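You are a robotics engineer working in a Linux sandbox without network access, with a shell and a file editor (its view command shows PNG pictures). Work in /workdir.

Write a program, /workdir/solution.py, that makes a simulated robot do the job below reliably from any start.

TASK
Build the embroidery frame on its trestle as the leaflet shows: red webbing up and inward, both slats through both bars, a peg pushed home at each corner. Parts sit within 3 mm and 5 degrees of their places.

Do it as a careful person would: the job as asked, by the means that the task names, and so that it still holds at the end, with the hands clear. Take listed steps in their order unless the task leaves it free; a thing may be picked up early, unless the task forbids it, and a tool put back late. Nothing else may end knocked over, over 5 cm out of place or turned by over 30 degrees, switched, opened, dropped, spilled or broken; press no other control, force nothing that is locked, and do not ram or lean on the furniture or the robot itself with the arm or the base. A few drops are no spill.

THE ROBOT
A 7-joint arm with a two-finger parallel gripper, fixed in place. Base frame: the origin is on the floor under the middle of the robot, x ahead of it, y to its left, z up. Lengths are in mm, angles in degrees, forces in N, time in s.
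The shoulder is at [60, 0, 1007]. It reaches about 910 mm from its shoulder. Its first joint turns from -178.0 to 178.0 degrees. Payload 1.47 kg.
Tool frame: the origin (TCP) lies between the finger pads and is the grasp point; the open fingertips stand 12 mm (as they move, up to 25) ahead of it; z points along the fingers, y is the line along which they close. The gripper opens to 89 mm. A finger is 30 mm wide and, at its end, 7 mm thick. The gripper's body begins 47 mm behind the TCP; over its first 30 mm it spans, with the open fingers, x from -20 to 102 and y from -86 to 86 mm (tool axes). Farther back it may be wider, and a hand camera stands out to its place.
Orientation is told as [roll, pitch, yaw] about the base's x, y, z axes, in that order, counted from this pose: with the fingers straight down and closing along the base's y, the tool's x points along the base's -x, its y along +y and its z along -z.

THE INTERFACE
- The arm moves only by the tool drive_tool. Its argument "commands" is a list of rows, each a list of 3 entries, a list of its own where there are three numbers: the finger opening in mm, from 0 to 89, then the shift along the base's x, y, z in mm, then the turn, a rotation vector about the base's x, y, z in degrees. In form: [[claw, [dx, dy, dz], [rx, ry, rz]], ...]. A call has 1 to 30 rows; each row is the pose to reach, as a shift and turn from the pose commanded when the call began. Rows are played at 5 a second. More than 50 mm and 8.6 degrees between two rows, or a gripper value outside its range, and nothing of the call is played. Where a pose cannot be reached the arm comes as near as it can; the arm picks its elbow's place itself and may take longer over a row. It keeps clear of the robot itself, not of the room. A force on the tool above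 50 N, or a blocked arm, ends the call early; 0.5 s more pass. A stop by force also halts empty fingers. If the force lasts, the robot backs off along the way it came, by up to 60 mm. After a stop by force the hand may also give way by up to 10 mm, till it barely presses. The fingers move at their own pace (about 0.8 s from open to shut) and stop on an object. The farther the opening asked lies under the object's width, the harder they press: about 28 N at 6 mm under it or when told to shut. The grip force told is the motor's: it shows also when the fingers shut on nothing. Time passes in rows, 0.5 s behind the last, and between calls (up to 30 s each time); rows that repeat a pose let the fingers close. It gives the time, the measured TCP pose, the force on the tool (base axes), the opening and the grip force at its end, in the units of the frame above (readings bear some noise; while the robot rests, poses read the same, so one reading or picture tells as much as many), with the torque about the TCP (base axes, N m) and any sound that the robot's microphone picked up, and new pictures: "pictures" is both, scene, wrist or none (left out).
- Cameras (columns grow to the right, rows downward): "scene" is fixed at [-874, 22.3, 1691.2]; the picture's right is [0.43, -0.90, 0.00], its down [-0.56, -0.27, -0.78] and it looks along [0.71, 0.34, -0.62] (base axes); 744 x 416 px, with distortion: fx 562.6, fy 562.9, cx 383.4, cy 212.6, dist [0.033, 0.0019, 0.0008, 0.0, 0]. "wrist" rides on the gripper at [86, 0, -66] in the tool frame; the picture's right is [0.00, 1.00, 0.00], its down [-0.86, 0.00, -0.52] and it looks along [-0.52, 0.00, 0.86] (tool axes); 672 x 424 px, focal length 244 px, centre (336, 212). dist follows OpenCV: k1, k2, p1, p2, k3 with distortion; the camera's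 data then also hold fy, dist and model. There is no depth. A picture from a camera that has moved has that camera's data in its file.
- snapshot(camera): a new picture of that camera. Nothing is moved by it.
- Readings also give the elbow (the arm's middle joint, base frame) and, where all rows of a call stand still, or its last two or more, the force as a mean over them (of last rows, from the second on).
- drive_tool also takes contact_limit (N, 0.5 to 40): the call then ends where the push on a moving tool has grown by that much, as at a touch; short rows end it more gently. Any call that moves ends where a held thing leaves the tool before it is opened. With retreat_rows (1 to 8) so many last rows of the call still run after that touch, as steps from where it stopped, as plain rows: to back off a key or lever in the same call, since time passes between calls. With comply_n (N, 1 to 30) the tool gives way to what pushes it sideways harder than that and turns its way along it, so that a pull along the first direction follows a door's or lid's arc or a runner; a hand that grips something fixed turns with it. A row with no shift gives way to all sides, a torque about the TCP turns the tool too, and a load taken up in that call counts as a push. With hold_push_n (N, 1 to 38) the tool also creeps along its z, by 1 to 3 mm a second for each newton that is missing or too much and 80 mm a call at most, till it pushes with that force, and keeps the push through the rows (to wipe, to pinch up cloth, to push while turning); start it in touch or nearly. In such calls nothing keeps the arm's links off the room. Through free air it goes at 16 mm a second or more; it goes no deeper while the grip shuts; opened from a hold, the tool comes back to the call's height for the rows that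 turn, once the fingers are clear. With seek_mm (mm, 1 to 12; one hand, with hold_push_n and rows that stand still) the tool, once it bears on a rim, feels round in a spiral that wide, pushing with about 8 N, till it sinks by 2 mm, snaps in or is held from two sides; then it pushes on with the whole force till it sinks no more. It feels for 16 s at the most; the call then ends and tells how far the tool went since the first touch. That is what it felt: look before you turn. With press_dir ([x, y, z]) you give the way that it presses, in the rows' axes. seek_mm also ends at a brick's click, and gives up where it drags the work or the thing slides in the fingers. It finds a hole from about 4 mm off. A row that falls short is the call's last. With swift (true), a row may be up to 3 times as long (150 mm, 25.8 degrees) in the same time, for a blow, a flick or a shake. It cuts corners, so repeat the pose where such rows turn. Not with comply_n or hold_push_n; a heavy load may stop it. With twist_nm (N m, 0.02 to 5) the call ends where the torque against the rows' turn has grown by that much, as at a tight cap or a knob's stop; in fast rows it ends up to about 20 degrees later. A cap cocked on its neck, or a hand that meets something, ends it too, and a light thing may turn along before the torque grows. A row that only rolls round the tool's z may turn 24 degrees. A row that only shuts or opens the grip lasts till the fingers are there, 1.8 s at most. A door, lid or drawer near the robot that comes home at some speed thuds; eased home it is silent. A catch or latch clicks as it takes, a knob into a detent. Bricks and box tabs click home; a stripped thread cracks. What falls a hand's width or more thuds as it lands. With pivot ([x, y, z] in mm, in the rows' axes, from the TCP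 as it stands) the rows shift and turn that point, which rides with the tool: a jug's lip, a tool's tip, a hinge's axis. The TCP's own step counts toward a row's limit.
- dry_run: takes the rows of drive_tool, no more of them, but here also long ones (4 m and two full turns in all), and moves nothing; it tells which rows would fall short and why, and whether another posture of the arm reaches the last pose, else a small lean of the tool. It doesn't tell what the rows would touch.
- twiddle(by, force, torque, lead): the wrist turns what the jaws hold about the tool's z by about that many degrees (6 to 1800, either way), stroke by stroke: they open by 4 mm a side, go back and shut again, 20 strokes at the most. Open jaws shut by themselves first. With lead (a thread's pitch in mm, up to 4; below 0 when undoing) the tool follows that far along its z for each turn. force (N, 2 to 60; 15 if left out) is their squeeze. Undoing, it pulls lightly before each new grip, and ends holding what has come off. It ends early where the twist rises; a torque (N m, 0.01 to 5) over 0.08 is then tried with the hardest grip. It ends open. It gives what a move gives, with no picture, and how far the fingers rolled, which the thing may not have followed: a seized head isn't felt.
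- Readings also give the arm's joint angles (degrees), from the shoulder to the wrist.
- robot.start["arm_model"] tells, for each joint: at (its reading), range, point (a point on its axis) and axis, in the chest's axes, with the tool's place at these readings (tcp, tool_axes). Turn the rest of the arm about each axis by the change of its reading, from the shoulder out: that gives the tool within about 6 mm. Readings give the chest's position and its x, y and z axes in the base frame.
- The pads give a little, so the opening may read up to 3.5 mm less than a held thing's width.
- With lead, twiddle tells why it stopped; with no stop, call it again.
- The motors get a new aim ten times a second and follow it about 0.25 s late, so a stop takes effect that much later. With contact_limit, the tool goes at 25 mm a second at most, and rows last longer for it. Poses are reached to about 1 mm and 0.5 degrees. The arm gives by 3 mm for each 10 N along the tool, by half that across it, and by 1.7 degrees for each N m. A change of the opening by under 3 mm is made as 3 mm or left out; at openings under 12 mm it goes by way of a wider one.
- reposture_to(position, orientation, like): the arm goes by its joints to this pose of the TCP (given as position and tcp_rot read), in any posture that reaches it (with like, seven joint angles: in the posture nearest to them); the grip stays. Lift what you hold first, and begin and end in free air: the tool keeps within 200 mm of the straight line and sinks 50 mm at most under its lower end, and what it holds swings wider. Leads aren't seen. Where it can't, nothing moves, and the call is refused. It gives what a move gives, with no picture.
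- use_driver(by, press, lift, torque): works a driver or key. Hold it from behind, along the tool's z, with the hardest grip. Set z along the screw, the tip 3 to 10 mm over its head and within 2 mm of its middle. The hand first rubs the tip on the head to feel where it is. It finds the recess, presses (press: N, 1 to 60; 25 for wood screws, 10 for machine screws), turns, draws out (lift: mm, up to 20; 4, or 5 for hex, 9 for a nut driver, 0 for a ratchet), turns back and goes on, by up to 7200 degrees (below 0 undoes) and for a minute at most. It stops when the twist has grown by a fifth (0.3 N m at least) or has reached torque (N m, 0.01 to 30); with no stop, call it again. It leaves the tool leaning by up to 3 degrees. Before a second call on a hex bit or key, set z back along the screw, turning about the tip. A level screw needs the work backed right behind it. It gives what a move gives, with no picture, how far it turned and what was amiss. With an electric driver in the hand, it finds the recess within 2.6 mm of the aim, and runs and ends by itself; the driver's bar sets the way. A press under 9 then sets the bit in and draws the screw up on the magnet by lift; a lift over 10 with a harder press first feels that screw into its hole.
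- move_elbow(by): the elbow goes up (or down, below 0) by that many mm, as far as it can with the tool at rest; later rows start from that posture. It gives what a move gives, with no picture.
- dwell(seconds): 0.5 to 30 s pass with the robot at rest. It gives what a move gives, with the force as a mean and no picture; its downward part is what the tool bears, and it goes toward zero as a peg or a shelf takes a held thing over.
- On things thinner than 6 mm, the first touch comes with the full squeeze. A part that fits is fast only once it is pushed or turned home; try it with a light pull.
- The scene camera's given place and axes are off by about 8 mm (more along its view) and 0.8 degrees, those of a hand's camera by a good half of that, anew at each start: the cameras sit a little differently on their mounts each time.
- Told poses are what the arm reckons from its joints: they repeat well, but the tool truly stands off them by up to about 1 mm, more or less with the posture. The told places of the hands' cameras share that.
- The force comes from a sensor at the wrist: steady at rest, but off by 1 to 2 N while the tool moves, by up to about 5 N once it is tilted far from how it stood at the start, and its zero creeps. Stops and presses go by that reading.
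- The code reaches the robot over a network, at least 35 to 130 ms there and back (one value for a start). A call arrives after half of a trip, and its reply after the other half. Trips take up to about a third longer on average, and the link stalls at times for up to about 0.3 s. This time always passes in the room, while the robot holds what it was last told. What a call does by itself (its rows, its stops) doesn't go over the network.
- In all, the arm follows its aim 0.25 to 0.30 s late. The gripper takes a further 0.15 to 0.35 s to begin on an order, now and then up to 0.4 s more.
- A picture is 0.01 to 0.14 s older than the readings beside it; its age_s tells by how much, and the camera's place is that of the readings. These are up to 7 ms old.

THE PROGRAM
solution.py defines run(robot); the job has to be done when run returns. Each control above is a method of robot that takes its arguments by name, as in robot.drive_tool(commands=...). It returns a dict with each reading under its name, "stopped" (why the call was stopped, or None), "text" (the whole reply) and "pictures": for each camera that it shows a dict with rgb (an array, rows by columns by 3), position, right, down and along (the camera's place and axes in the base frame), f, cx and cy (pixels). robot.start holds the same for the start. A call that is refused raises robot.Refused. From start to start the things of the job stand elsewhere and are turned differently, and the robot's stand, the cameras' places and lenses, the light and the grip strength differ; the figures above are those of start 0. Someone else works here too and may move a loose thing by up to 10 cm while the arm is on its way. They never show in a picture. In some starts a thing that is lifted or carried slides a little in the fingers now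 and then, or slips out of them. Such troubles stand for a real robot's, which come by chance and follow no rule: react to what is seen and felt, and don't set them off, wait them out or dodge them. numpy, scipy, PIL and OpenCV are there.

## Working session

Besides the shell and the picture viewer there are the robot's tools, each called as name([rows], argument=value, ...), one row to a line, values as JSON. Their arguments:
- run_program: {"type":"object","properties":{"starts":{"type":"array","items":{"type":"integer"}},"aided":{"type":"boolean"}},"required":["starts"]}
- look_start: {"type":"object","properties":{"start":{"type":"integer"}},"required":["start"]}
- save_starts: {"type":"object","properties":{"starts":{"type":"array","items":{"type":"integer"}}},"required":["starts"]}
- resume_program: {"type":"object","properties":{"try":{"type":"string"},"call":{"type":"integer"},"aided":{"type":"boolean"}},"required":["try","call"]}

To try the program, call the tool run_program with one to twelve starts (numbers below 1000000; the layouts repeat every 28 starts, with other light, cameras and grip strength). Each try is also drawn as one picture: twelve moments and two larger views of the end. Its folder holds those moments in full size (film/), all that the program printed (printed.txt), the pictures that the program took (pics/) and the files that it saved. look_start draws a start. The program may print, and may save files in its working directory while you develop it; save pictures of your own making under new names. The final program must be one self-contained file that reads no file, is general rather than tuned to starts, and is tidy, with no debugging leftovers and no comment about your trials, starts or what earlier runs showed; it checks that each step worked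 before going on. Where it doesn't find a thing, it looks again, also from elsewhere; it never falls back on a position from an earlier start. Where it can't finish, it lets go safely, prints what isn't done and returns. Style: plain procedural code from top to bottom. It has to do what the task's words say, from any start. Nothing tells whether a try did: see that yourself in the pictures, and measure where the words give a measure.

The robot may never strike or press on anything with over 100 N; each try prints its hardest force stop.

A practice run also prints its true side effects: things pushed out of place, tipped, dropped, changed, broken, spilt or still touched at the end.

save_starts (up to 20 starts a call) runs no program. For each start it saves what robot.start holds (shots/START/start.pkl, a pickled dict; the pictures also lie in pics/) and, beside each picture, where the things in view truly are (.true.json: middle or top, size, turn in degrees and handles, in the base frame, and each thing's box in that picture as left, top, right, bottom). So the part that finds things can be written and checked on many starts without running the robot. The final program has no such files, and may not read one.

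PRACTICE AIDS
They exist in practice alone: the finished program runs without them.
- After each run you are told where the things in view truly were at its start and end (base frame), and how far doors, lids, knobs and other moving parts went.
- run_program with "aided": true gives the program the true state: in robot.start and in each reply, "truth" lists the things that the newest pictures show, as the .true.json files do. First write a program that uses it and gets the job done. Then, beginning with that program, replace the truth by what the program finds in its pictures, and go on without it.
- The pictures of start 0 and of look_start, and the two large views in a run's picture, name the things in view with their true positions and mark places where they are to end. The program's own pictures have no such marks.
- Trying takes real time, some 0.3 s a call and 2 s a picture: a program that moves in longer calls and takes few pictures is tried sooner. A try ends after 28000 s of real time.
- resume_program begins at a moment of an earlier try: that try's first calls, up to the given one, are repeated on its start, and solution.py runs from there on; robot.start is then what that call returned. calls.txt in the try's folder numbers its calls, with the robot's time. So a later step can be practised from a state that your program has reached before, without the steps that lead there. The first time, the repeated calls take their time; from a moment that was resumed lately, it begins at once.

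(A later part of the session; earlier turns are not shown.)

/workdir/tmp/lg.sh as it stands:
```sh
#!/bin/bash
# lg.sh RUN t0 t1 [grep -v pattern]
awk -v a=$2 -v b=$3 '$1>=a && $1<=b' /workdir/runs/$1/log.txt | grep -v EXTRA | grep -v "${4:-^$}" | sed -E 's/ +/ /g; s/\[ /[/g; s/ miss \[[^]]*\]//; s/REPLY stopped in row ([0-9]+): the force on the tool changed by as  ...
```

run_program(starts=[43,44,45,46,47], aided=true)

```text
start 43: the program ran to its end; ended at 553 s after 327 calls; force stops 0; side effects: none; picture: runs/027_start43/film.png
truly, at the start (base frame, mm): frame bar middle [549.0, 376.0, 755.0], turned -60.0 degrees; frame slat middle [240.0, 645.0, 755.0], turned 57.0 degrees; frame bar middle [584.0, 231.0, 755.0], turned -46.0 degrees; frame slat middle [294.0, 610.0, 755.0], turned 57.0 degrees; corner peg middle [589.0, 6.0, 747.0], turned 9.0 degrees; corner peg middle [669.0, 79.0, 747.0], turned 19.0 degrees; corner peg middle [800.0, 214.0, 747.0], turned -25.0 degrees; corner peg middle [708.0, 391.0, 747.0], turned 145.0 degrees; slat rest middle [267.0, 628.0, 746.0], turned -33.0 degrees
truly, at the end (base frame, mm): frame bar middle [305.0, 525.0, 789.0], turned -45.0 degrees; frame slat middle [450.0, 521.0, 787.0], turned 135.0 degrees; frame bar middle [454.0, 376.0, 789.0], turned 135.0 degrees; frame slat middle [309.0, 380.0, 787.0], turned 135.0 degrees; corner peg middle [527.0, 443.0, 793.0], turned -140.0 degrees; corner peg middle [371.0, 599.0, 793.0], turned -135.0 degrees; corner peg middle [387.0, 302.0, 793.0], turned -105.0 degrees; corner peg middle [231.0, 457.0, 793.0], turned 60.0 degrees; slat rest middle [267.0, 628.0, 746.0], turned -33.0 degrees; leaflet middle [705.0, 617.0,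 873.0], turned -40.0 degrees; corner peg block middle [648.0, 181.0, 755.0], turned -45.0 degrees
The frame is built.
calls 324 looks 79 cpu 37 []

start 44: the program ran to its end; ended at 692 s after 382 calls; force stops 0; side effects: none; picture: runs/027_start44/film.png
truly, at the start (base frame, mm): frame bar middle [475.0, 366.0, 755.0], turned -43.0 degrees; frame slat middle [79.0, 712.0, 755.0], turned 42.0 degrees; frame bar middle [537.0, 321.0, 755.0], turned -41.0 degrees; frame slat middle [121.0, 665.0, 755.0], turned 42.0 degrees; corner peg middle [499.0, 104.0, 747.0], turned -154.0 degrees; corner peg middle [603.0, 146.0, 747.0], turned 151.0 degrees; corner peg middle [630.0, 264.0, 770.0], turned -38.0 degrees; corner peg middle [708.0, 165.0, 747.0], turned 163.0 degrees; corner peg block middle [616.0, 246.0, 755.0], turned -38.0 degrees
truly, at the end (base frame, mm): frame bar middle [269.0, 560.0, 789.0], turned -45.0 degrees; frame slat middle [414.0, 557.0, 787.0], turned -45.0 degrees; frame bar middle [418.0, 411.0, 789.0], turned 135.0 degrees; frame slat middle [274.0, 415.0, 787.0], turned -45.0 degrees; corner peg middle [337.0, 634.0, 793.0], turned -152.0 degrees; corner peg middle [195.0, 492.0, 793.0], turned 15.0 degrees; corner peg middle [492.0, 479.0, 793.0], turned -51.0 degrees; corner peg middle [351.0, 337.0, 793.0], turned 58.0 degrees; slat rest middle [100.0, 688.0, 746.0], turned -48.0 degrees; leaflet middle [640.0, 670.0, 873.0], turned -30.0 degrees; corner peg block middle [616.0, 246.0, 755.0], turned -38.0 degrees
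Trying again: the slat sticks in the first bar
The frame is built.
calls 383 looks 99 cpu 47 ['283']

start 45: the program ran to its end; ended at 618 s after 350 calls; force stops 0; side effects: none; picture: runs/027_start45/film.png
truly, at the start (base frame, mm): frame bar middle [585.0, 397.0, 755.0], turned -41.0 degrees; frame slat middle [217.0, 657.0, 755.0], turned 27.0 degrees; frame bar middle [655.0, 322.0, 755.0], turned -39.0 degrees; frame slat middle [246.0, 600.0, 755.0], turned 27.0 degrees; corner peg middle [628.0, 91.0, 747.0], turned -118.0 degrees; corner peg middle [565.0, 139.0, 747.0], turned -82.0 degrees; corner peg middle [713.0, 96.0, 747.0], turned 7.0 degrees; corner peg middle [785.0, 309.0, 747.0], turned 57.0 degrees; slat rest middle [231.0, 629.0, 746.0], turned -63.0 degrees
truly, at the end (base frame, mm): frame bar middle [340.0, 560.0, 789.0], turned -45.0 degrees; frame slat middle [485.0, 556.0, 787.0], turned -45.0 degrees; frame bar middle [489.0, 411.0, 789.0], turned 135.0 degrees; frame slat middle [344.0, 415.0, 787.0], turned -45.0 degrees; corner peg middle [407.0, 635.0, 793.0], turned 91.0 degrees; corner peg middle [422.0, 337.0, 793.0], turned -119.0 degrees; corner peg middle [563.0, 480.0, 793.0], turned 176.0 degrees; corner peg middle [266.0, 492.0, 793.0], turned -60.0 degrees; slat rest middle [231.0, 629.0, 746.0], turned -63.0 degrees; leaflet middle [722.0, 649.0, 873.0], turned -48.0 degrees; corner peg block middle [686.0, 214.0, 755.0], turned -43.0 degrees
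Trying again: the bar has slipped out of the fingers
Trying again: the bar is no longer where it was
The frame is built.
calls 346 looks 88 cpu 39 ['87', '118']

start 46: the program ran to its end; ended at 620 s after 368 calls; force stops 0; side effects: none; picture: runs/027_start46/film.png
truly, at the start (base frame, mm): frame bar middle [441.0, 289.0, 755.0], turned -41.0 degrees; frame slat middle [60.0, 677.0, 755.0], turned 36.0 degrees; frame bar middle [516.0, 259.0, 755.0], turned -49.0 degrees; frame slat middle [98.0, 626.0, 755.0], turned 36.0 degrees; corner peg middle [580.0, 57.0, 747.0], turned 108.0 degrees; corner peg middle [629.0, 211.0, 770.0], turned -52.0 degrees; corner peg middle [664.0, 238.0, 770.0], turned -52.0 degrees; corner peg middle [513.0, 161.0, 747.0], turned 2.0 degrees; corner peg block middle [646.0, 224.0, 755.0], turned -52.0 degrees
truly, at the end (base frame, mm): frame bar middle [383.0, 375.0, 789.0], turned 135.0 degrees; frame slat middle [380.0, 521.0, 787.0], turned 135.0 degrees; frame bar middle [234.0, 525.0, 789.0], turned -45.0 degrees; frame slat middle [238.0, 379.0, 787.0], turned -45.0 degrees; corner peg middle [161.0, 457.0, 793.0], turned 35.0 degrees; corner peg middle [458.0, 443.0, 793.0], turned -32.0 degrees; corner peg middle [301.0, 598.0, 793.0], turned -6.0 degrees; corner peg middle [316.0, 302.0, 793.0], turned -110.0 degrees; slat rest middle [79.0, 652.0, 746.0], turned -54.0 degrees; leaflet middle [609.0, 619.0, 873.0], turned -33.0 degrees
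Trying again: the slat doesn't find its mortise
The frame is built.
calls 368 looks 95 cpu 25 ['292']

start 47: the program ran to its end; ended at 1026 s after 554 calls; force stops 0; side effects: none; picture: runs/027_start47/film.png
truly, at the start (base frame, mm): frame bar middle [514.0, 311.0, 755.0], turned -41.0 degrees; frame slat middle [182.0, 627.0, 755.0], turned 51.0 degrees; frame bar middle [571.0, 252.0, 755.0], turned -52.0 degrees; frame slat middle [232.0, 587.0, 755.0], turned 51.0 degrees; corner peg middle [669.0, 71.0, 747.0], turned 60.0 degrees; corner peg middle [470.0, 97.0, 747.0], turned -123.0 degrees; corner peg middle [597.0, 186.0, 747.0], turned 145.0 degrees; corner peg middle [802.0, 215.0, 747.0], turned 12.0 degrees; corner peg block middle [648.0, 181.0, 755.0], turned -45.0 degrees
truly, at the end (base frame, mm): frame bar middle [454.0, 376.0, 789.0], turned 135.0 degrees; frame slat middle [450.0, 521.0, 787.0], turned 135.0 degrees; frame bar middle [304.0, 525.0, 789.0], turned -45.0 degrees; frame slat middle [308.0, 380.0, 787.0], turned 135.0 degrees; corner peg middle [372.0, 599.0, 793.0], turned 79.0 degrees; corner peg middle [527.0, 443.0, 793.0], turned -45.0 degrees; corner peg middle [231.0, 458.0, 793.0], turned 90.0 degrees; corner peg middle [386.0, 302.0, 793.0], turned 1.0 degrees; slat rest middle [207.0, 607.0, 746.0], turned -39.0 degrees; leaflet middle [657.0, 636.0, 873.0], turned -33.0 degrees; corner peg block middle [648.0, 181.0, 755.0], turned -45.0 degrees
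Trying again: the bar has slipped out of the fingers
Trying again: the fingers met something above the bar
Trying again: the fingers met something above the bar
Trying again: the peg has slipped out of the fingers
The frame is built.
calls 552 looks 171 cpu 97 ['56', '183', '321', '779']
```

```bash
cd /workdir && W=190 tmp/lg.sh 027_start46 195 310 | head -90
```

```text
 195 move True [5.28 -99.99 65.19] [-0.39 0. 0.04] F [0.3 -0.9 0.1] [64 6 0 140 0 34 -71]
 198 move True limit 6 [26.21 -99.99 65.3 ] [0.51 -0.02 0.11] F [0.6 -0.3 0. ] [62 5 -1 141 0 34 -74]
 201 move True limit 6 [66.51 -99.86 65.01] [0.11 0.13 -0.29] F [0.6 -0.4 0. ] [59 4 -3 143 0 33 -80]
 202 look 35 tool [66.16 -99.79 65.11 0.06 0.08 0.28] gap 24.0
 202 fit slat [35] share 1.00 [-0.09 -100.44 47.71 0.25 -0.19 0.2 ] moved [0.18 -0.63 -0.33 0.06 -0.3 0.08]
 202 fit trestle [35] share 0.81 [0.26 -0.29 0.06 0. -0. 0. ] moved [0.26 -0.29 0.06 0. -0. 0. ]
 203 claw 34 34.0 F [0.6 -0.6 0. ]
 204 move True [66.13 -100.02 150.21] [-0. -0.14 0.3 ] F [0.3 -0.7 0.2] [58 -7 -2 138 0 49 -79]
 205 look 36 tool [66.13 -99.88 150.51 0.06 0.08 0.28] gap 34.0
 205 fit slat [36] share 1.00 [-0.34 -100.08 47.93 0.26 0.26 0.27] moved [-0.24 0.36 0.22 0.01 0.45 0.07]
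 205 fit trestle [36] share 0.90 [0.03 -0.07 0.02 0. 0. 0.05] moved [0.03 -0.07 0.02 0. 0. 0.05]
 207 claw 89 88.8 F [0.5 -0.5 -0.1]
 207 easiest 0.01 of 90
 210 reposture [29.36 -130.31 378.97] [52 -42 11 139 -2 53 19] like off 1.0
 211 look 37 tool [29.64 -130.17 378.47 24.51 24.18 -87.65] gap 88.8
 211 find_parts ('block',) [[399, 80, 15, 0, 0, 173]]
 211 find_pegs () [[478, -71, 8, 27, 112, 112], [361, -71, 8, 84, 37, 37], [401, 102, 47, 0, 0, 45], [396, 57, 47, 0, 0, 45]]
 211 find_parts ('slat',) []
 211 easiest 0.98 of 90
 213 reposture [-221.95 -72.43 208.06] [80 4 10 124 -37 31 65] like off 8.0
 214 look 38 tool [-221.88 -72.36 208.16 22.09 25.39 -79.14] gap 88.8
 214 easiest 0.00 of 90
 216 reposture [-414.62 -24.08 208.46] [86 33 11 87 -11 30 7] like off 1.0
 217 look 39 tool [-414.34 -24.36 208.46 10.83 29.42 -39.22] gap 88.8
 217 fit slat [38, 39] share 1.00 [-336.33 -14.24 16.19 -2.89 -2.47 80.97] moved [1.45 -3.5 1.3 -3.48 0.06 0. ]
 217 find_fallen slat [[-336, -14, 16, -3, -2, 81]]
 217 easiest 5.31 of 180
 219 claw 34 33.6 F [0.6 -0.4 -0.1]
 221 reposture [-335.18 1.52 122.51] [100 44 -8 74 -16 55 66] like off 1.0
 222 look 40 tool [-335.25 1.31 121.9 19.84 11.49 -97.36] gap 33.6
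 222 fit slat [40] share 0.99 [-335.86 -14.14 15.74 2.65 -2.86 -98.94] moved [-0.17 0.42 -0.48 -0.06 0.14 0.03]
 225 move True limit 4 [-334.89 1.01 68.9 ] [-0.17 -0.06 -0.41] F [0.7 -0.2 0.3] [100 48 -8 78 -17 48 68]
 226 look 41 tool [-334.96 0.94 69.2 19.76 12.25 -96.96] gap 33.6
 226 fit slat [41] share 1.00 [-335.98 -13.79 15.29 2.47 -2.85 -98.96] moved [-0.32 -0.2 -0.43 -0.11 -0.12 -0.01]
 229 move True limit 4 [-334.74 0.9 35.9 ] [0.04 -0.58 0.06] F [0.6 -0.4 0.1] [100 51 -8 77 -17 46 69]
 230 claw 0 24.4 F [0.6 -0.3 0.5]
 230 PICKED slat 3
 232 move True [-334.2 0.52 125. ] [0.5 -0.35 -1. ] F [0.7 -0.3 -0.5] [99 43 -7 75 -16 55 66]
 235 reposture [-304.83 100.28 133.92] [73 56 10 52 10 62 -61] like off 2.0
 236 look 42 tool [-304.97 100. 133.72 0.1 19.68 -0.2 ] gap 24.4
 236 fit slat [42] share 0.95 [-290.47 99.92 112.21 0.05 -0.28 0.11] moved [-0.33 -0.04 -0.8 -0.03 -0.2 0.11]
 237 move True [-300.28 101.33 71.22] [0.11 1.22 1.64] F [0.7 -0.2 0.2] [72 60 11 57 10 54 -64]
 238 move True [-300. 99.22 68.02] [0.35 -0.86 -1.59] F [0.6 -0.2 -0.4] [72 59 11 58 10 53 -64]
 239 look 43 tool [-299.93 99.29 67.72 -0.1 19.98 -0.17] gap 24.4
 239 fit slat [43] share 0.96 [-285.5 99.11 45.88 -0.14 0.34 0.25] moved [0.05 -0.05 -0.25 0. 0.32 0.08]
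 239 fit trestle [43] share 0.00 [0. -0. 0. -0. -0. -0.] moved [0. -0. 0. -0. -0. -0.]
 240 move True [-295.4 100.13 70.42] [0.16 -0.05 0.67] F [0.6 -0.2 -0.3] [72 58 10 59 10 53 -63]
 240 move True [-295.83 101.12 69.62] [-0.28 0.17 -0.25] F [0.5 -0.4 -0.2] [72 59 10 58 10 53 -63]
 244 TOUCH row 14
 244 move False limit 6 [-282.04 99.78 69.33] [-6.46 -1.35 -0.3 ] F [0. 0.2 -1.4] [70 56 11 63 10 51 -65]
 245 move True limit 6 [-296.82 100.7 69.42] [0.65 0.92 0.1 ] F [0.8 -0.5 -0.3] [72 59 11 58 9 53 -63]
 246 look 44 tool [-296.67 100.56 69.32 0.13 19.58 -0.4 ] gap 24.4
 246 fit slat [44] share 0.97 [-282.31 100.39 47.37 0.06 0.14 0.01] moved [-0.22 0.01 -0.22 0.02 0.2 0.03]
 246 fit trestle [44] share 0.00 [0. -0. 0. -0. -0. -0.] moved [0. -0. 0. -0. -0. -0.]
 247 move True [-295.76 100.63 70.32] [-0.33 0.43 0.4 ] F [0.7 -0.3 -0.2] [71 59 11 59 9 53 -63]
 248 move True [-295.9 100.63 70.02] [-0.53 0.5 -0.3 ] F [0.7 -0.4 -0.2] [72 59 11 59 9 53 -63]
 251 TOUCH row 14
 251 move False limit 6 [-281.47 100.06 70.23] [-6.1 -0.57 0.2 ] F [-0.2 0.5 -0.9] [70 56 11 64 10 51 -65]
 253 move True limit 6 [-296.82 100.13 69.72] [0.48 0.08 -0.5 ] F [0.5 -0.5 -0.2] [72 59 11 58 9 54 -63]
 254 look 45 tool [-296.89 99.92 70.02 -0.13 19.39 -0.55] gap 24.4
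 254 fit slat [45] share 0.95 [-282.29 99.64 48.21 -0.2 0. -0.07] moved [0.15 0.02 0.09 0.02 0.06 0.02]
 254 fit trestle [45] share 0.00 [0. -0. 0. -0. -0. -0.] moved [0. -0. 0. -0. -0. -0.]
 254 move True [-295.69 100.7 72.02] [-0.09 0.51 0.41] F [0.6 -0.3 0. ] [72 58 11 59 9 53 -63]
 255 move True [-295.76 99.64 70.82] [-0.12 -0.54 -0.5 ] F [0.6 -0.4 -0.4] [72 58 11 59 9 53 -63]
 258 TOUCH row 11
 258 move False limit 6 [-288.05 99. 71.52] [-12.41 -0.64 0.7 ] F [-0.8 0.3 -0.6] [70 57 11 62 9 52 -64]
 259 move True limit 6 [-296.25 99.42 70.82] [1.27 0.43 -0.7 ] F [0.6 -0.3 -0.2] [71 58 11 59 9 52 -63]
 260 look 46 tool [-296.32 99.35 70.92 0.39 19.58 -0.25] gap 24.4
 260 fit slat [46] share 0.97 [-281.81 99.44 48.97 0.37 0.2 0.12] moved [-0.01 0.1 -0.09 0.01 0.01 -0.01]
 260 fit trestle [46] share 0.00 [0. -0. 0. -0. -0. -0.] moved [0. -0. 0. -0. -0. -0.]
 261 move True [-296.6 100.49 67.92] [-1.01 0.4 -0.18] F [0.6 -0.6 -0.2] [72 59 11 58 9 54 -62]
 262 move True [-295.12 101.41 67.92] [0.54 0.16 0.37] F [0.6 -0.5 -0.3] [71 59 11 58 9 54 -62]
 265 TOUCH row 13
 265 move False limit 6 [-281.97 100.41 68.53] [-6.3 -0.99 0.6 ] F [-0.7 -0.5 0.3] [70 57 12 62 9 52 -64]
 267 move True limit 6 [-297.03 101.48 67.72] [0.49 1.07 -0.8 ] F [0.7 -0.4 -0.3] [71 60 11 58 8 53 -63]
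 267 look 47 tool [-297.45 101.2 67.62 0.07 19.48 -0.58] gap 24.0
 267 fit slat [47] share 0.99 [-282.75 101.02 45.67 0.03 0. -0.11] moved [0.15 -0.05 -0.02 0.04 -0.11 0.03]
 267 fit trestle [47] share 0.00 [0. -0. 0. -0. -0. -0.] moved [0. -0. 0. -0. -0. -0.]
 268 move True [-295.26 102.11 69.72] [0.44 -0.55 -0.23] F [0.6 -0.5 -0.4] [71 59 12 58 8 54 -63]
 269 move True [-296.04 103.74 69.73] [-0.34 0.77 -0.23] F [0.6 -0.5 -0.3] [71 60 11 57 8 54 -63]
 272 TOUCH row 11
 272 move False limit 6 [-287.98 103.17 70.63] [-12.28 -0.57 0.9 ] F [-0.5 0.6 -0.6] [70 58 12 60 8 53 -64]
 273 move True limit 6 [-296.82 103.39 69.73] [0.85 0.22 -0.9 ] F [0.7 -0.5 -0.4] [71 60 12 56 8 54 -63]
 274 look 48 tool [-296.96 103.39 70.02 0.07 19.48 -0.58] gap 24.0
 274 fit slat [48] share 0.97 [-282.41 103.2 48.17 0.07 -0.13 -0.09] moved [-0.16 -0.01 0.1 0.04 -0.13 0.02]
 274 fit trestle [48] share 0.00 [0. -0. 0. -0. -0. -0.] moved [0. -0. 0. -0. -0. -0.]
 275 move True [-295.05 97.23 69.62] [0.45 -0.46 -0.27] F [1.2 -0.9 -0.6] [71 58 12 60 8 52 -63]
 276 move True [-296.53 98.72 70.12] [-0.99 0.8 0.6 ] F [0.8 -0.5 -0.5] [71 58 12 59 8 53 -63]
 278 TOUCH row 11
 278 move False limit 6 [-287.98 97.23 71.02] [-12.44 -1.49 0.9 ] F [-0.4 0.2 -0.1] [70 57 12 62 8 52 -64]
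```

```bash
cd /workdir && W=190 tmp/lg.sh 027_start44 245 290 | head -50
```

```text
 245 move True [297.61 99.76 68.54] [0.43 -0.03 0.38] F [-0.4 0.3 -0.7] [39 46 -2 78 -22 56 95]
 246 move True [297.47 99.76 68.54] [0.41 0.02 -0.56] F [-0.3 0.4 -0.5] [39 46 -2 78 -22 56 95]
 249 TOUCH row 14
 249 move False limit 6 [283.11 98.85 69.04] [6.05 -0.91 0.5 ] F [0.3 -0.8 -0.4] [40 46 -2 78 -22 57 97]
 250 move True limit 6 [299.1 99.55 68.54] [0.1 0.69 -0.5 ] F [-0.2 0.3 -0.7] [39 46 -2 78 -22 56 95]
 252 look 45 tool [298.74 99.62 68.64 -31.01 0.69 176.67] gap 24.4
 252 fit slat [45] share 0.93 [283.16 99.65 48.64 -0.1 -0.01 179.76] moved [-0.48 0.18 0.25 -0.19 -0.26 0. ]
 252 fit trestle [45] share 0.00 [0. 0. 0. -0. 0. 0.] moved [0. 0. 0. -0. 0. 0.]
 252 move True [296.97 100.11 69.74] [0.37 0.08 -0.05] F [0.2 0.3 -0.7] [38 46 -2 78 -22 56 94]
 253 move True [296.2 100.75 68.44] [-0.55 -0.13 -0.08] F [-0.2 0.6 -0.5] [38 47 -2 77 -22 56 94]
 257 TOUCH row 13
 257 move False limit 6 [282.97 100.55 69.04] [6.22 -0.2 0.6 ] F [1.1 -0.6 -0.7] [40 46 -2 78 -22 56 96]
 258 move True limit 6 [298.6 101.03 68.04] [-0.08 0.48 -1. ] F [-0.5 0.1 -0.1] [38 47 -2 77 -22 56 94]
 259 look 46 tool [298.39 100.96 68.24 -30.34 0.84 177.36] gap 24.4
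 259 fit slat [46] share 0.97 [282.56 100.71 48.06 -0.27 0. -179.77] moved [0.07 0.08 -0.32 -0.18 0.26 -0.07]
 259 fit trestle [46] share 0.00 [0. 0. 0. -0. 0. 0.] moved [0. 0. 0. -0. 0. 0.]
 260 move True [297.12 99.97 67.44] [0.35 -0.22 1.01] F [-0.8 0.2 -0.5] [39 46 -2 78 -22 55 95]
 261 move True [296.55 101.53 66.64] [-0.09 0.78 -0.74] F [0.1 0.5 -0.3] [39 47 -2 78 -22 56 95]
 264 TOUCH row 11
 264 move False limit 6 [288.56 100.62 67.04] [11.91 -0.91 0.4 ] F [0.9 -0.6 -0.2] [40 46 -2 78 -22 56 96]
 265 move True limit 6 [298.39 101.25 66.44] [-0.15 0.63 -0.6 ] F [-0.1 0.1 -0.4] [39 47 -2 77 -22 56 95]
 266 look 47 tool [298.18 101.32 66.54 -30.93 1.02 177.13] gap 24.4
 266 fit slat [47] share 0.96 [282.44 100.98 46.02 0.21 0.15 -179.87] moved [0.05 0.08 -0.23 -0.19 -0.09 0.03]
 266 fit trestle [47] share 0.00 [0. 0. 0. -0. 0. 0.] moved [0. 0. 0. -0. 0. 0.]
 267 move True [297.47 97.64 68.44] [0.68 -0.2 -0.05] F [-0.2 0.2 -0.7] [39 46 -2 78 -22 56 95]
 268 move True [295.91 98.21 69.34] [-0.83 0.04 0.47] F [-0.3 0.1 -0.5] [39 46 -2 78 -22 56 95]
 272 TOUCH row 13
 272 move False limit 6 [282.97 97.72 68.64] [6.23 -0.48 -0.7 ] F [0.7 -1.1 0. ] [40 46 -2 78 -22 56 96]
 273 move True limit 6 [298.6 98.49 69.34] [-0.07 0.76 0.7 ] F [-0.3 0.1 -0.6] [39 46 -3 78 -22 56 95]
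 274 look 48 tool [298.25 98.42 69.24 -30.72 0.66 176.83] gap 24.4
 274 fit slat [48] share 0.99 [282.8 98.56 48.65 0.04 -0.78 179.59] moved [-0.33 -0.29 -0.09 -0.12 -0.06 -0.24]
 274 fit trestle [48] share 0.00 [0. 0. 0. -0. 0. 0.] moved [0. 0. 0. -0. 0. 0.]
 275 move True [296.13 102.66 68.54] [-0.31 0.01 -0.05] F [-0.1 0.2 -0.4] [39 47 -2 76 -21 57 94]
 278 move True limit 6 [276.89 101.97 67.94] [0.41 -0.69 -0.6 ] F [-0.3 0.1 -0.6] [41 47 -2 77 -22 57 96]
 283 TOUCH row 21
 283 move False limit 6 [191.33 101.77 68.12] [49.28 -0.2 0.18] F [-1.3 0. -0.6] [48 46 -1 77 -22 60 103]
 283 MISHAP the slat sticks in the first bar
 284 TOUCH row 3
 284 move False limit 3 [191.97 101.84 67.32] [0.62 0.01 67.2 ] F [-1.4 -0.7 -1.2] [48 46 -2 77 -22 60 103]
 286 claw 34.4 34.1 F [-0.3 0.4 -0.1]
 287 move True [192.31 101.98 149.42] [-0.28 -0.56 -0.7 ] F [-0.7 -0.3 -0.6] [48 41 -1 73 -20 69 99]
 288 claw 89 88.8 F [0. 0.1 -0.2]
 288 easiest 0.83 of 90
 290 reposture [-20.19 -54.75 178.55] [70 3 0 129 -44 38 88] like off 1.0
```

```bash
cd /workdir && W=170 tmp/lg.sh 027_start46 278 420 | grep -v "reposture\|easiest\|claw" | head -70; python3 tmp/show.py 027_start46 1 43 47 >/dev/null
```

```text
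 278 TOUCH row 11
 278 move False limit 6 [-287.98 97.23 71.02] [-12.44 -1.49 0.9 ] F [-0.4 0.2 -0.1] [70 57 12 62 8 52 -64]
 280 move True limit 6 [-296.53 99.14 70.32] [0.9 1.91 -0.7 ] F [0.7 -0.2 -0.3] [71 59 12 59 8 53 -62]
 280 look 49 tool [-296.75 98.79 70.12 0.01 19.28 -0.29] gap 24.0
 280 fit slat [49] share 0.98 [-282.35 98.72 48.39 0.09 -0.37 0.2 ] moved [-0.22 0.04 0.08 0.03 -0.04 -0.01]
 280 fit trestle [49] share 0.00 [0. -0. 0. -0. -0. -0.] moved [0. -0. 0. -0. -0. -0.]
 281 move True [-295.9 99.35 73.22] [-0.64 -0.8 -0.1 ] F [0.6 -0.5 -0.3] [70 59 12 58 8 54 -62]
 282 move True [-294.41 101.68 74.02] [0.75 0.74 0.03] F [0.7 -0.4 -0.2] [70 59 12 58 8 54 -63]
 285 TOUCH row 10
 285 move False limit 6 [-287.84 100.2 74.22] [-12.67 -1.49 0.2 ] F [-0.9 0.8 0. ] [69 57 13 61 8 53 -64]
 286 move True limit 6 [-296.39 101.54 73.42] [0.7 1.35 -0.8 ] F [0.8 -0.6 -0.2] [70 59 13 58 8 54 -63]
 287 look 50 tool [-296.32 101.61 73.92 -0.33 20.09 -0.51] gap 24.0
 287 fit slat [50] share 0.97 [-281.77 101.23 51.98 -0.24 0.45 0.06] moved [0.46 -0.14 -0.02 0.04 0.02 0.02]
 287 fit trestle [50] share 0.00 [0. -0. 0. -0. -0. -0.] moved [0. -0. 0. -0. -0. -0.]
 288 move True [-295.75 100.49 67.02] [-0.03 0.18 0.69] F [0.7 -0.6 0.3] [71 59 12 59 8 53 -62]
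 288 move True [-295.83 100.14 64.92] [-0. -0.46 -0.68] F [0.6 -0.4 -0.2] [71 59 12 59 8 52 -62]
 291 TOUCH row 11
 291 move False limit 6 [-287.84 99.36 65.12] [-12.01 -0.78 0.2 ] F [-0.2 0.8 -0.1] [70 58 13 62 8 51 -63]
 292 move True limit 6 [-297.31 100.21 64.72] [0.44 0.85 -0.4 ] F [0.8 0.1 -0.3] [71 59 12 58 7 53 -62]
 292 MISHAP the slat doesn't find its mortise
 293 move True [-297.82 99.53 104.62] [-0.5 -0.64 -0.1 ] F [0.4 -0.7 -0.5] [71 56 13 57 7 57 -61]
 300 move True limit 4 [-334.46 0.88 52.4 ] [0.18 0. 0.29] F [0.8 -0.1 0. ] [100 50 -9 77 -16 47 69]
 302 move True limit 3 [-334.52 1.68 37.01] [0.11 0.78 0.89] F [0.8 0.1 0.8] [100 51 -9 77 -16 46 68]
 306 move True [-334.49 0.5 149.9 ] [0.07 -1.06 -0. ] F [0.5 -0.4 0.3] [100 42 -8 73 -15 58 65]
 310 look 51 tool [-20.27 -54.07 178.44 32.45 18.61 -116.59] gap 88.8
 310 fit trestle [51] share 0.99 [0.73 0.42 -0.06 0. -0. -0.01] moved [0.73 0.42 -0.06 0. -0. -0.01]
 310 fit bar [51] share 0.95 [-109.35 0.85 47.78 0.01 0.6 -0.06] moved [-0.08 0.4 -0.16 0.01 0.6 -0.04]
 310 out_of_place left bar 0.4158413519266162
 310 fit trestle [51] share 0.99 [0.73 0.42 -0.06 0. -0. -0.01] moved [0.73 0.42 -0.06 0. -0. -0.01]
 310 fit bar [51] share 0.95 [111. 0.83 47.82 -0.29 -0.04 -179.93] moved [-0.28 -0.44 -0.12 0.03 -0.19 0.08]
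 310 out_of_place right bar 0.5344070818843285
 310 fit trestle [51] share 0.99 [0.73 0.42 -0.06 0. -0. -0.01] moved [0.73 0.42 -0.06 0. -0. -0.01]
 310 fit slat [51] share 0.98 [0.57 -99.47 47.66 -0.06 -0.05 0.15] moved [-0.13 0.1 -0.28 -0.06 -0.05 0.16]
 310 out_of_place near slat 0.5266372104010362
 310 CHECK doubted []
 314 look 52 tool [30.07 -129.46 378.67 24.15 24.38 -87.66] gap 88.8
 314 find_parts ('block',) [[399, 80, 15, 0, 0, 173]]
 314 find_pegs () [[479, -71, 8, 27, 112, 112], [361, -71, 8, 85, 36, 37], [402, 102, 47, 0, 0, 45], [396, 57, 47, 0, 0, 45]]
 314 find_parts ('slat',) [[-338, -14, 15, 0, 0, 81]]
 320 look 53 tool [-335.68 1.31 121. 17.18 14.91 -97.48] gap 33.6
 320 fit slat [53] share 1.00 [-336.7 -13.75 15.54 0.32 -0.03 -98.62] moved [-0.37 1.26 0.1 0.16 0.19 -0.05]
 323 move True limit 4 [-334.39 1.36 69.41] [0.11 0.09 0.23] F [0.7 -0.3 0.2] [96 46 -4 81 -20 45 70]
 324 look 54 tool [-334.39 1.22 69.31 17.67 14.5 -97.37] gap 33.6
 324 fit slat [54] share 1.00 [-336.56 -13.57 15.38 0.32 -0.15 -98.6 ] moved [-0.2 0.11 -0.16 0.08 -0.07 0.03]
 327 move True limit 4 [-334.24 1.11 35.6 ] [0.14 -0.4 -0.39] F [0.6 -0.3 0.1] [96 49 -4 81 -21 41 72]
 328 PICKED slat 4
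 330 move True [-334.62 1.09 125.3 ] [-0.07 0.07 -0.5 ] F [0.4 -0.3 -0.5] [96 41 -3 80 -19 50 68]
 334 look 55 tool [-304.47 100.21 132.92 0.03 19.98 -0.38] gap 24.0
 334 fit slat [55] share 0.95 [-290.2 99.93 111.99 0.35 -0.36 -0.15] moved [-0.58 -0.17 -0.53 0.11 -0.41 0.21]
 335 move True [-300.28 100.63 68.92] [-0.14 0.26 -0.09] F [0.5 -0.6 -0.3] [72 60 11 56 10 55 -64]
 336 look 56 tool [-300.56 100.63 69.32 -0.83 20.38 0.16] gap 24.0
 336 fit slat [56] share 0.99 [-285.78 100.22 48.31 -0.26 0.25 0.41] moved [0.65 -0.03 0.02 0.14 0.21 -0.12]
 336 fit trestle [56] share 0.00 [0. -0. 0. -0. -0. -0.] moved [0. -0. 0. -0. -0. -0.]
 337 move True [-296.04 100.2 69.02] [-0.17 -0.22 0.08] F [0.9 -0.5 0.2] [72 59 10 58 10 53 -64]
 338 move True [-295.68 100.42 68.92] [0.24 -0.4 0.4 ] F [0.6 -0.2 -0.1] [72 59 10 58 10 54 -64]
 341 move True limit 6 [-275.81 100.77 68.13] [0.14 0.35 -0.79] F [0.4 -0.3 -0.2] [70 56 11 64 11 52 -66]
 348 move True limit 6 [-142.1 100.66 68.27] [-0.03 -0.11 0.14] F [0.5 -0.7 -0.1] [57 43 12 86 15 46 -80]
 350 move True [-142.55 100.01 149.77] [-0.5 -0.78 -0.3 ] F [0.3 -0.6 -0.2] [56 37 12 82 14 55 -76]
 353 look 57 tool [-63.35 99.84 149.49 0.06 -0.22 -0.22] gap 34.0
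 353 fit slat [57] share 0.98 [-127.43 100.41 47.44 0.12 -1.57 -0.07] moved [-0.29 0.14 0.05 0. -1.32 -0.04]
 356 move True limit 4 [-64.4 101.1 99.49] [-0.04 0.84 0.39] F [0.9 -0.4 0.3] [64 39 1 83 -2 59 -69]
 357 look 58 tool [-64.61 100.46 98.99 0.07 -1.72 0.28] gap 34.0
 357 fit slat [58] share 1.00 [-127.24 100.52 47.41 0.12 -2.03 -0.09] moved [0.19 0.11 -0.04 0. -0.46 -0.02]
 360 move True limit 4 [-64.6 100.5 66.09] [-0.3 0.12 -0.48] F [0.7 -0.5 0.3] [64 42 1 84 -3 55 -68]
 361 PICKED slat 5
 362 look 59 tool [-64.6 100.5 66.49 0.46 -1.72 -0.31] gap 24.0
 362 fit slat [59] share 0.97 [-127.48 100.48 47.41 0.21 -2.04 0.03] moved [-0.17 -0.5 0.01 0.09 -0.01 0.12]
 366 move True limit 8 [0.31 99.91 65.21] [-0.2 -0.14 0.38] F [0.5 -0.4 0.2] [57 37 2 92 -1 51 -76]
 367 look 60 tool [0.38 99.99 65.11 0.16 0.28 -0.12] gap 24.0
 367 fit slat [60] share 0.97 [-63.52 99.65 48.37 -0.05 0.11 0.07] moved [-0.4 -0.01 0.13 0.02 0.15 -0.15]
```

View /workdir/tmp/a.png

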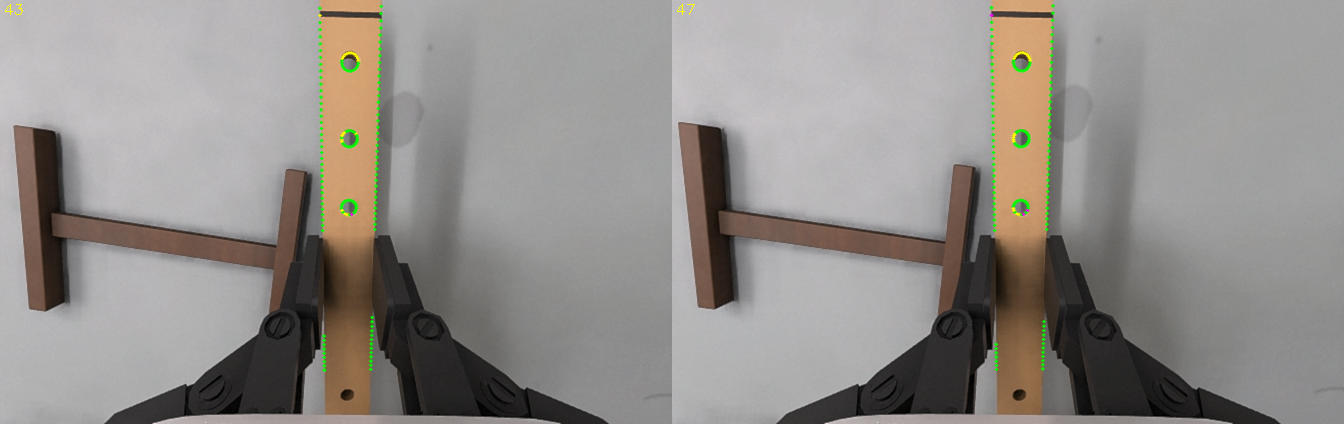

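```bash
cd /workdir && python3 tmp/show.py 027_start46 1 37 39 40 53 >/dev/null
```

```text
(no output)
```

View /workdir/tmp/a.png

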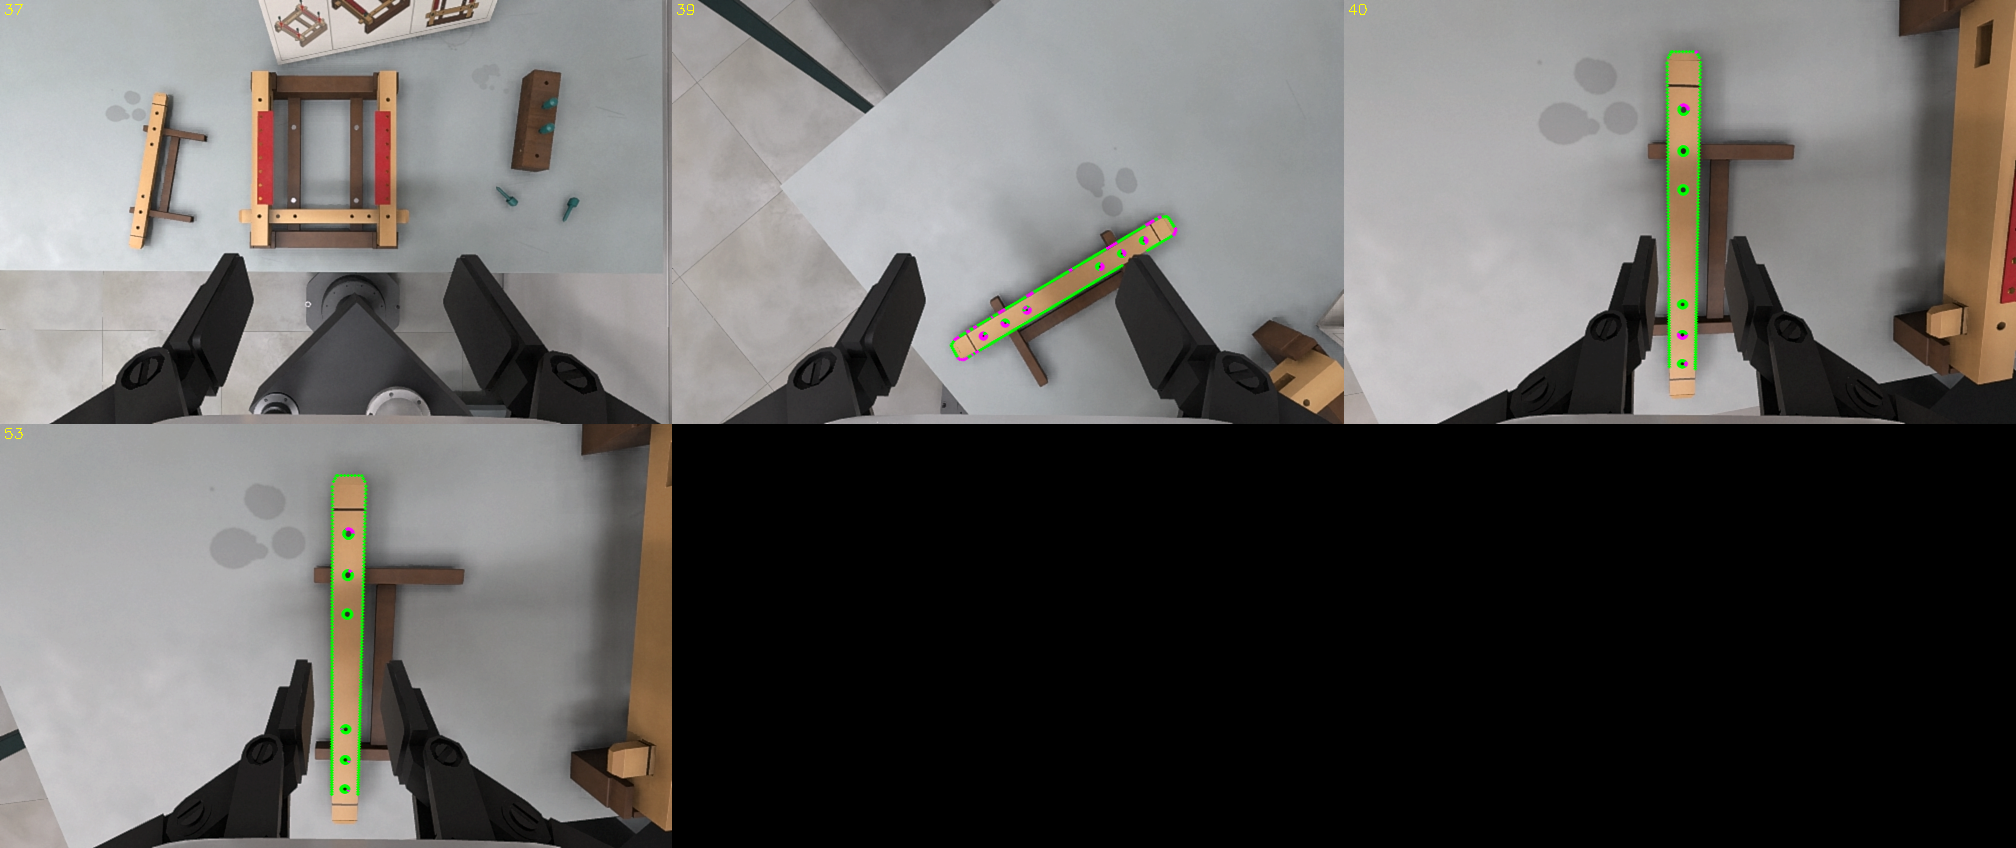

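```bash
cd /workdir && W=170 tmp/lg.sh 027_start46 130 175 | grep -v "reposture\|easiest\|claw" | head -30; python3 tmp/show.py 027_start46 2 -38 -39 150,150,672,424 >/dev/null
```

```text
 130 look 24 tool [29.43 -129.67 377.97 24.67 24.33 -87.62] gap 88.8
 130 find_parts ('block',) [[400, 80, 15, 0, 0, 173]]
 130 find_pegs () [[479, -71, 8, 27, 112, 112], [361, -71, 8, 84, 37, 37], [402, 102, 47, 0, 0, 45], [396, 57, 47, 0, 0, 45]]
 130 find_parts ('slat',) [[-274, -24, 16, 0, 0, 81]]
 135 look 25 tool [-221.67 -72.29 208.66 22.25 25.54 -79.21] gap 88.8
 138 look 26 tool [-414.27 -24.15 208.06 10.84 29.64 -39.27] gap 88.8
 138 fit slat [25, 26] share 1.00 [-336.33 -14.16 16.52 -2.79 -2.48 80.97] moved [1.53 -3.49 1.63 -3.42 -0.01 -0. ]
 138 find_fallen slat [[-336, -14, 17, -3, -2, 81]]
 145 look 27 tool [-275.51 -33.71 117.28 0.2 0.08 81.08] gap 34.4
 145 fit slat [27] share 0.98 [-272.39 -24.66 15.54 -0.06 0.1 81.05] moved [-0.3 -1.43 0.01 0.04 0.1 -0.04]
 148 move True limit 4 [-273.94 -34.78 64.98] [0. -0.24 -0.5 ] F [0.5 -0.4 -0.1] [88 39 -2 88 1 53 -129]
 149 look 28 tool [-274.01 -34.71 65.28 -0.21 -0.27 81.08] gap 34.4
 149 fit slat [28] share 0.99 [-272.21 -24.58 15.3 -0.02 -0.02 81.04] moved [0.11 -0.16 -0.24 -0.04 -0.1 -0.01]
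 152 move True limit 4 [-273.3 -34.82 32.28] [0.48 -0.37 0.06] F [0.4 -0.3 0.1] [88 42 -1 89 1 48 -129]
 153 PICKED slat 1
 154 move True [-273.75 -35.06 122.28] [-0.35 -0.21 -0.1 ] F [0.4 -0.5 -0.6] [88 35 -2 86 1 59 -130]
 158 look 29 tool [-300.21 -100.25 129.61 0.06 -0.02 -0.12] gap 24.0
 158 fit slat [29] share 0.79 [-290.95 -100.46 112.28 -0.07 -0.01 -0.09] moved [-0.98 -0.21 -0.25 -0.02 0.04 0.08]
 158 fit slat [29] share 0.80 [-290.48 -100.43 111.84 -0.01 -0.13 -0.1 ] moved [-0.51 -0.18 3.31 0.05 -0.08 0.06]
 158 fit slat [29] share 0.79 [-290.93 -100.46 112.26 -0.02 -0.07 -0.09] moved [-1.05 -0.2 -0.92 0.03 3.99 0.08]
 158 fit slat [29] share 0.80 [-290.47 -100.43 111.83 0.03 -0.2 -0.1 ] moved [-0.34 -0.18 2.61 0.09 3.85 0.06]
 158 fit slat [29] share 0.79 [-290.97 -100.46 112.31 -0.11 0.04 -0.08] moved [-0.97 -0.21 0.43 -0.06 -3.9 0.07]
 158 fit slat [29] share 0.80 [-290.48 -100.43 111.85 -0.05 -0.06 -0.09] moved [-0.72 -0.19 3.99 0.01 -4. 0.06]
 158 fit slat [29] share 0.17 [-285.09 -100.45 112.26 -0.04 -0.02 -0.07] moved [-2.12 -0.19 -0.27 0.02 0.03 0.09]
 158 fit slat [29] share 0.36 [-285.01 -100.26 109.87 0.05 1.13 0.02] moved [-2.04 -0. 1.33 0.11 1.18 0.19]
 158 fit slat [29] share 0.16 [-285.03 -100.6 113.41 0.01 -0.92 -0.2 ] moved [-2.06 -0.34 0.3 0.06 3.14 -0.03]
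 158 fit slat [29] share 0.80 [-290.41 -100.43 111.76 0.07 -0.23 -0.11] moved [-7.26 -0.18 3.03 0.13 3.83 0.06]
 158 fit slat [29] share 0.37 [-285.23 -100.3 110.22 -0.04 1.41 0.02] moved [-2.07 -0.04 -1.75 0.01 -2.54 0.17]
 158 fit slat [29] share 0.35 [-285. -100.27 109.94 0.01 1.26 0.03] moved [-2.1 -0.01 1.97 0.06 -2.68 0.18]
 158 fit slat [29] share 0.51 [-294.14 -100.56 113.5 -0.07 -0.71 -0.15] moved [2.83 -0.31 0.96 -0.02 -0.66 0.01]
```

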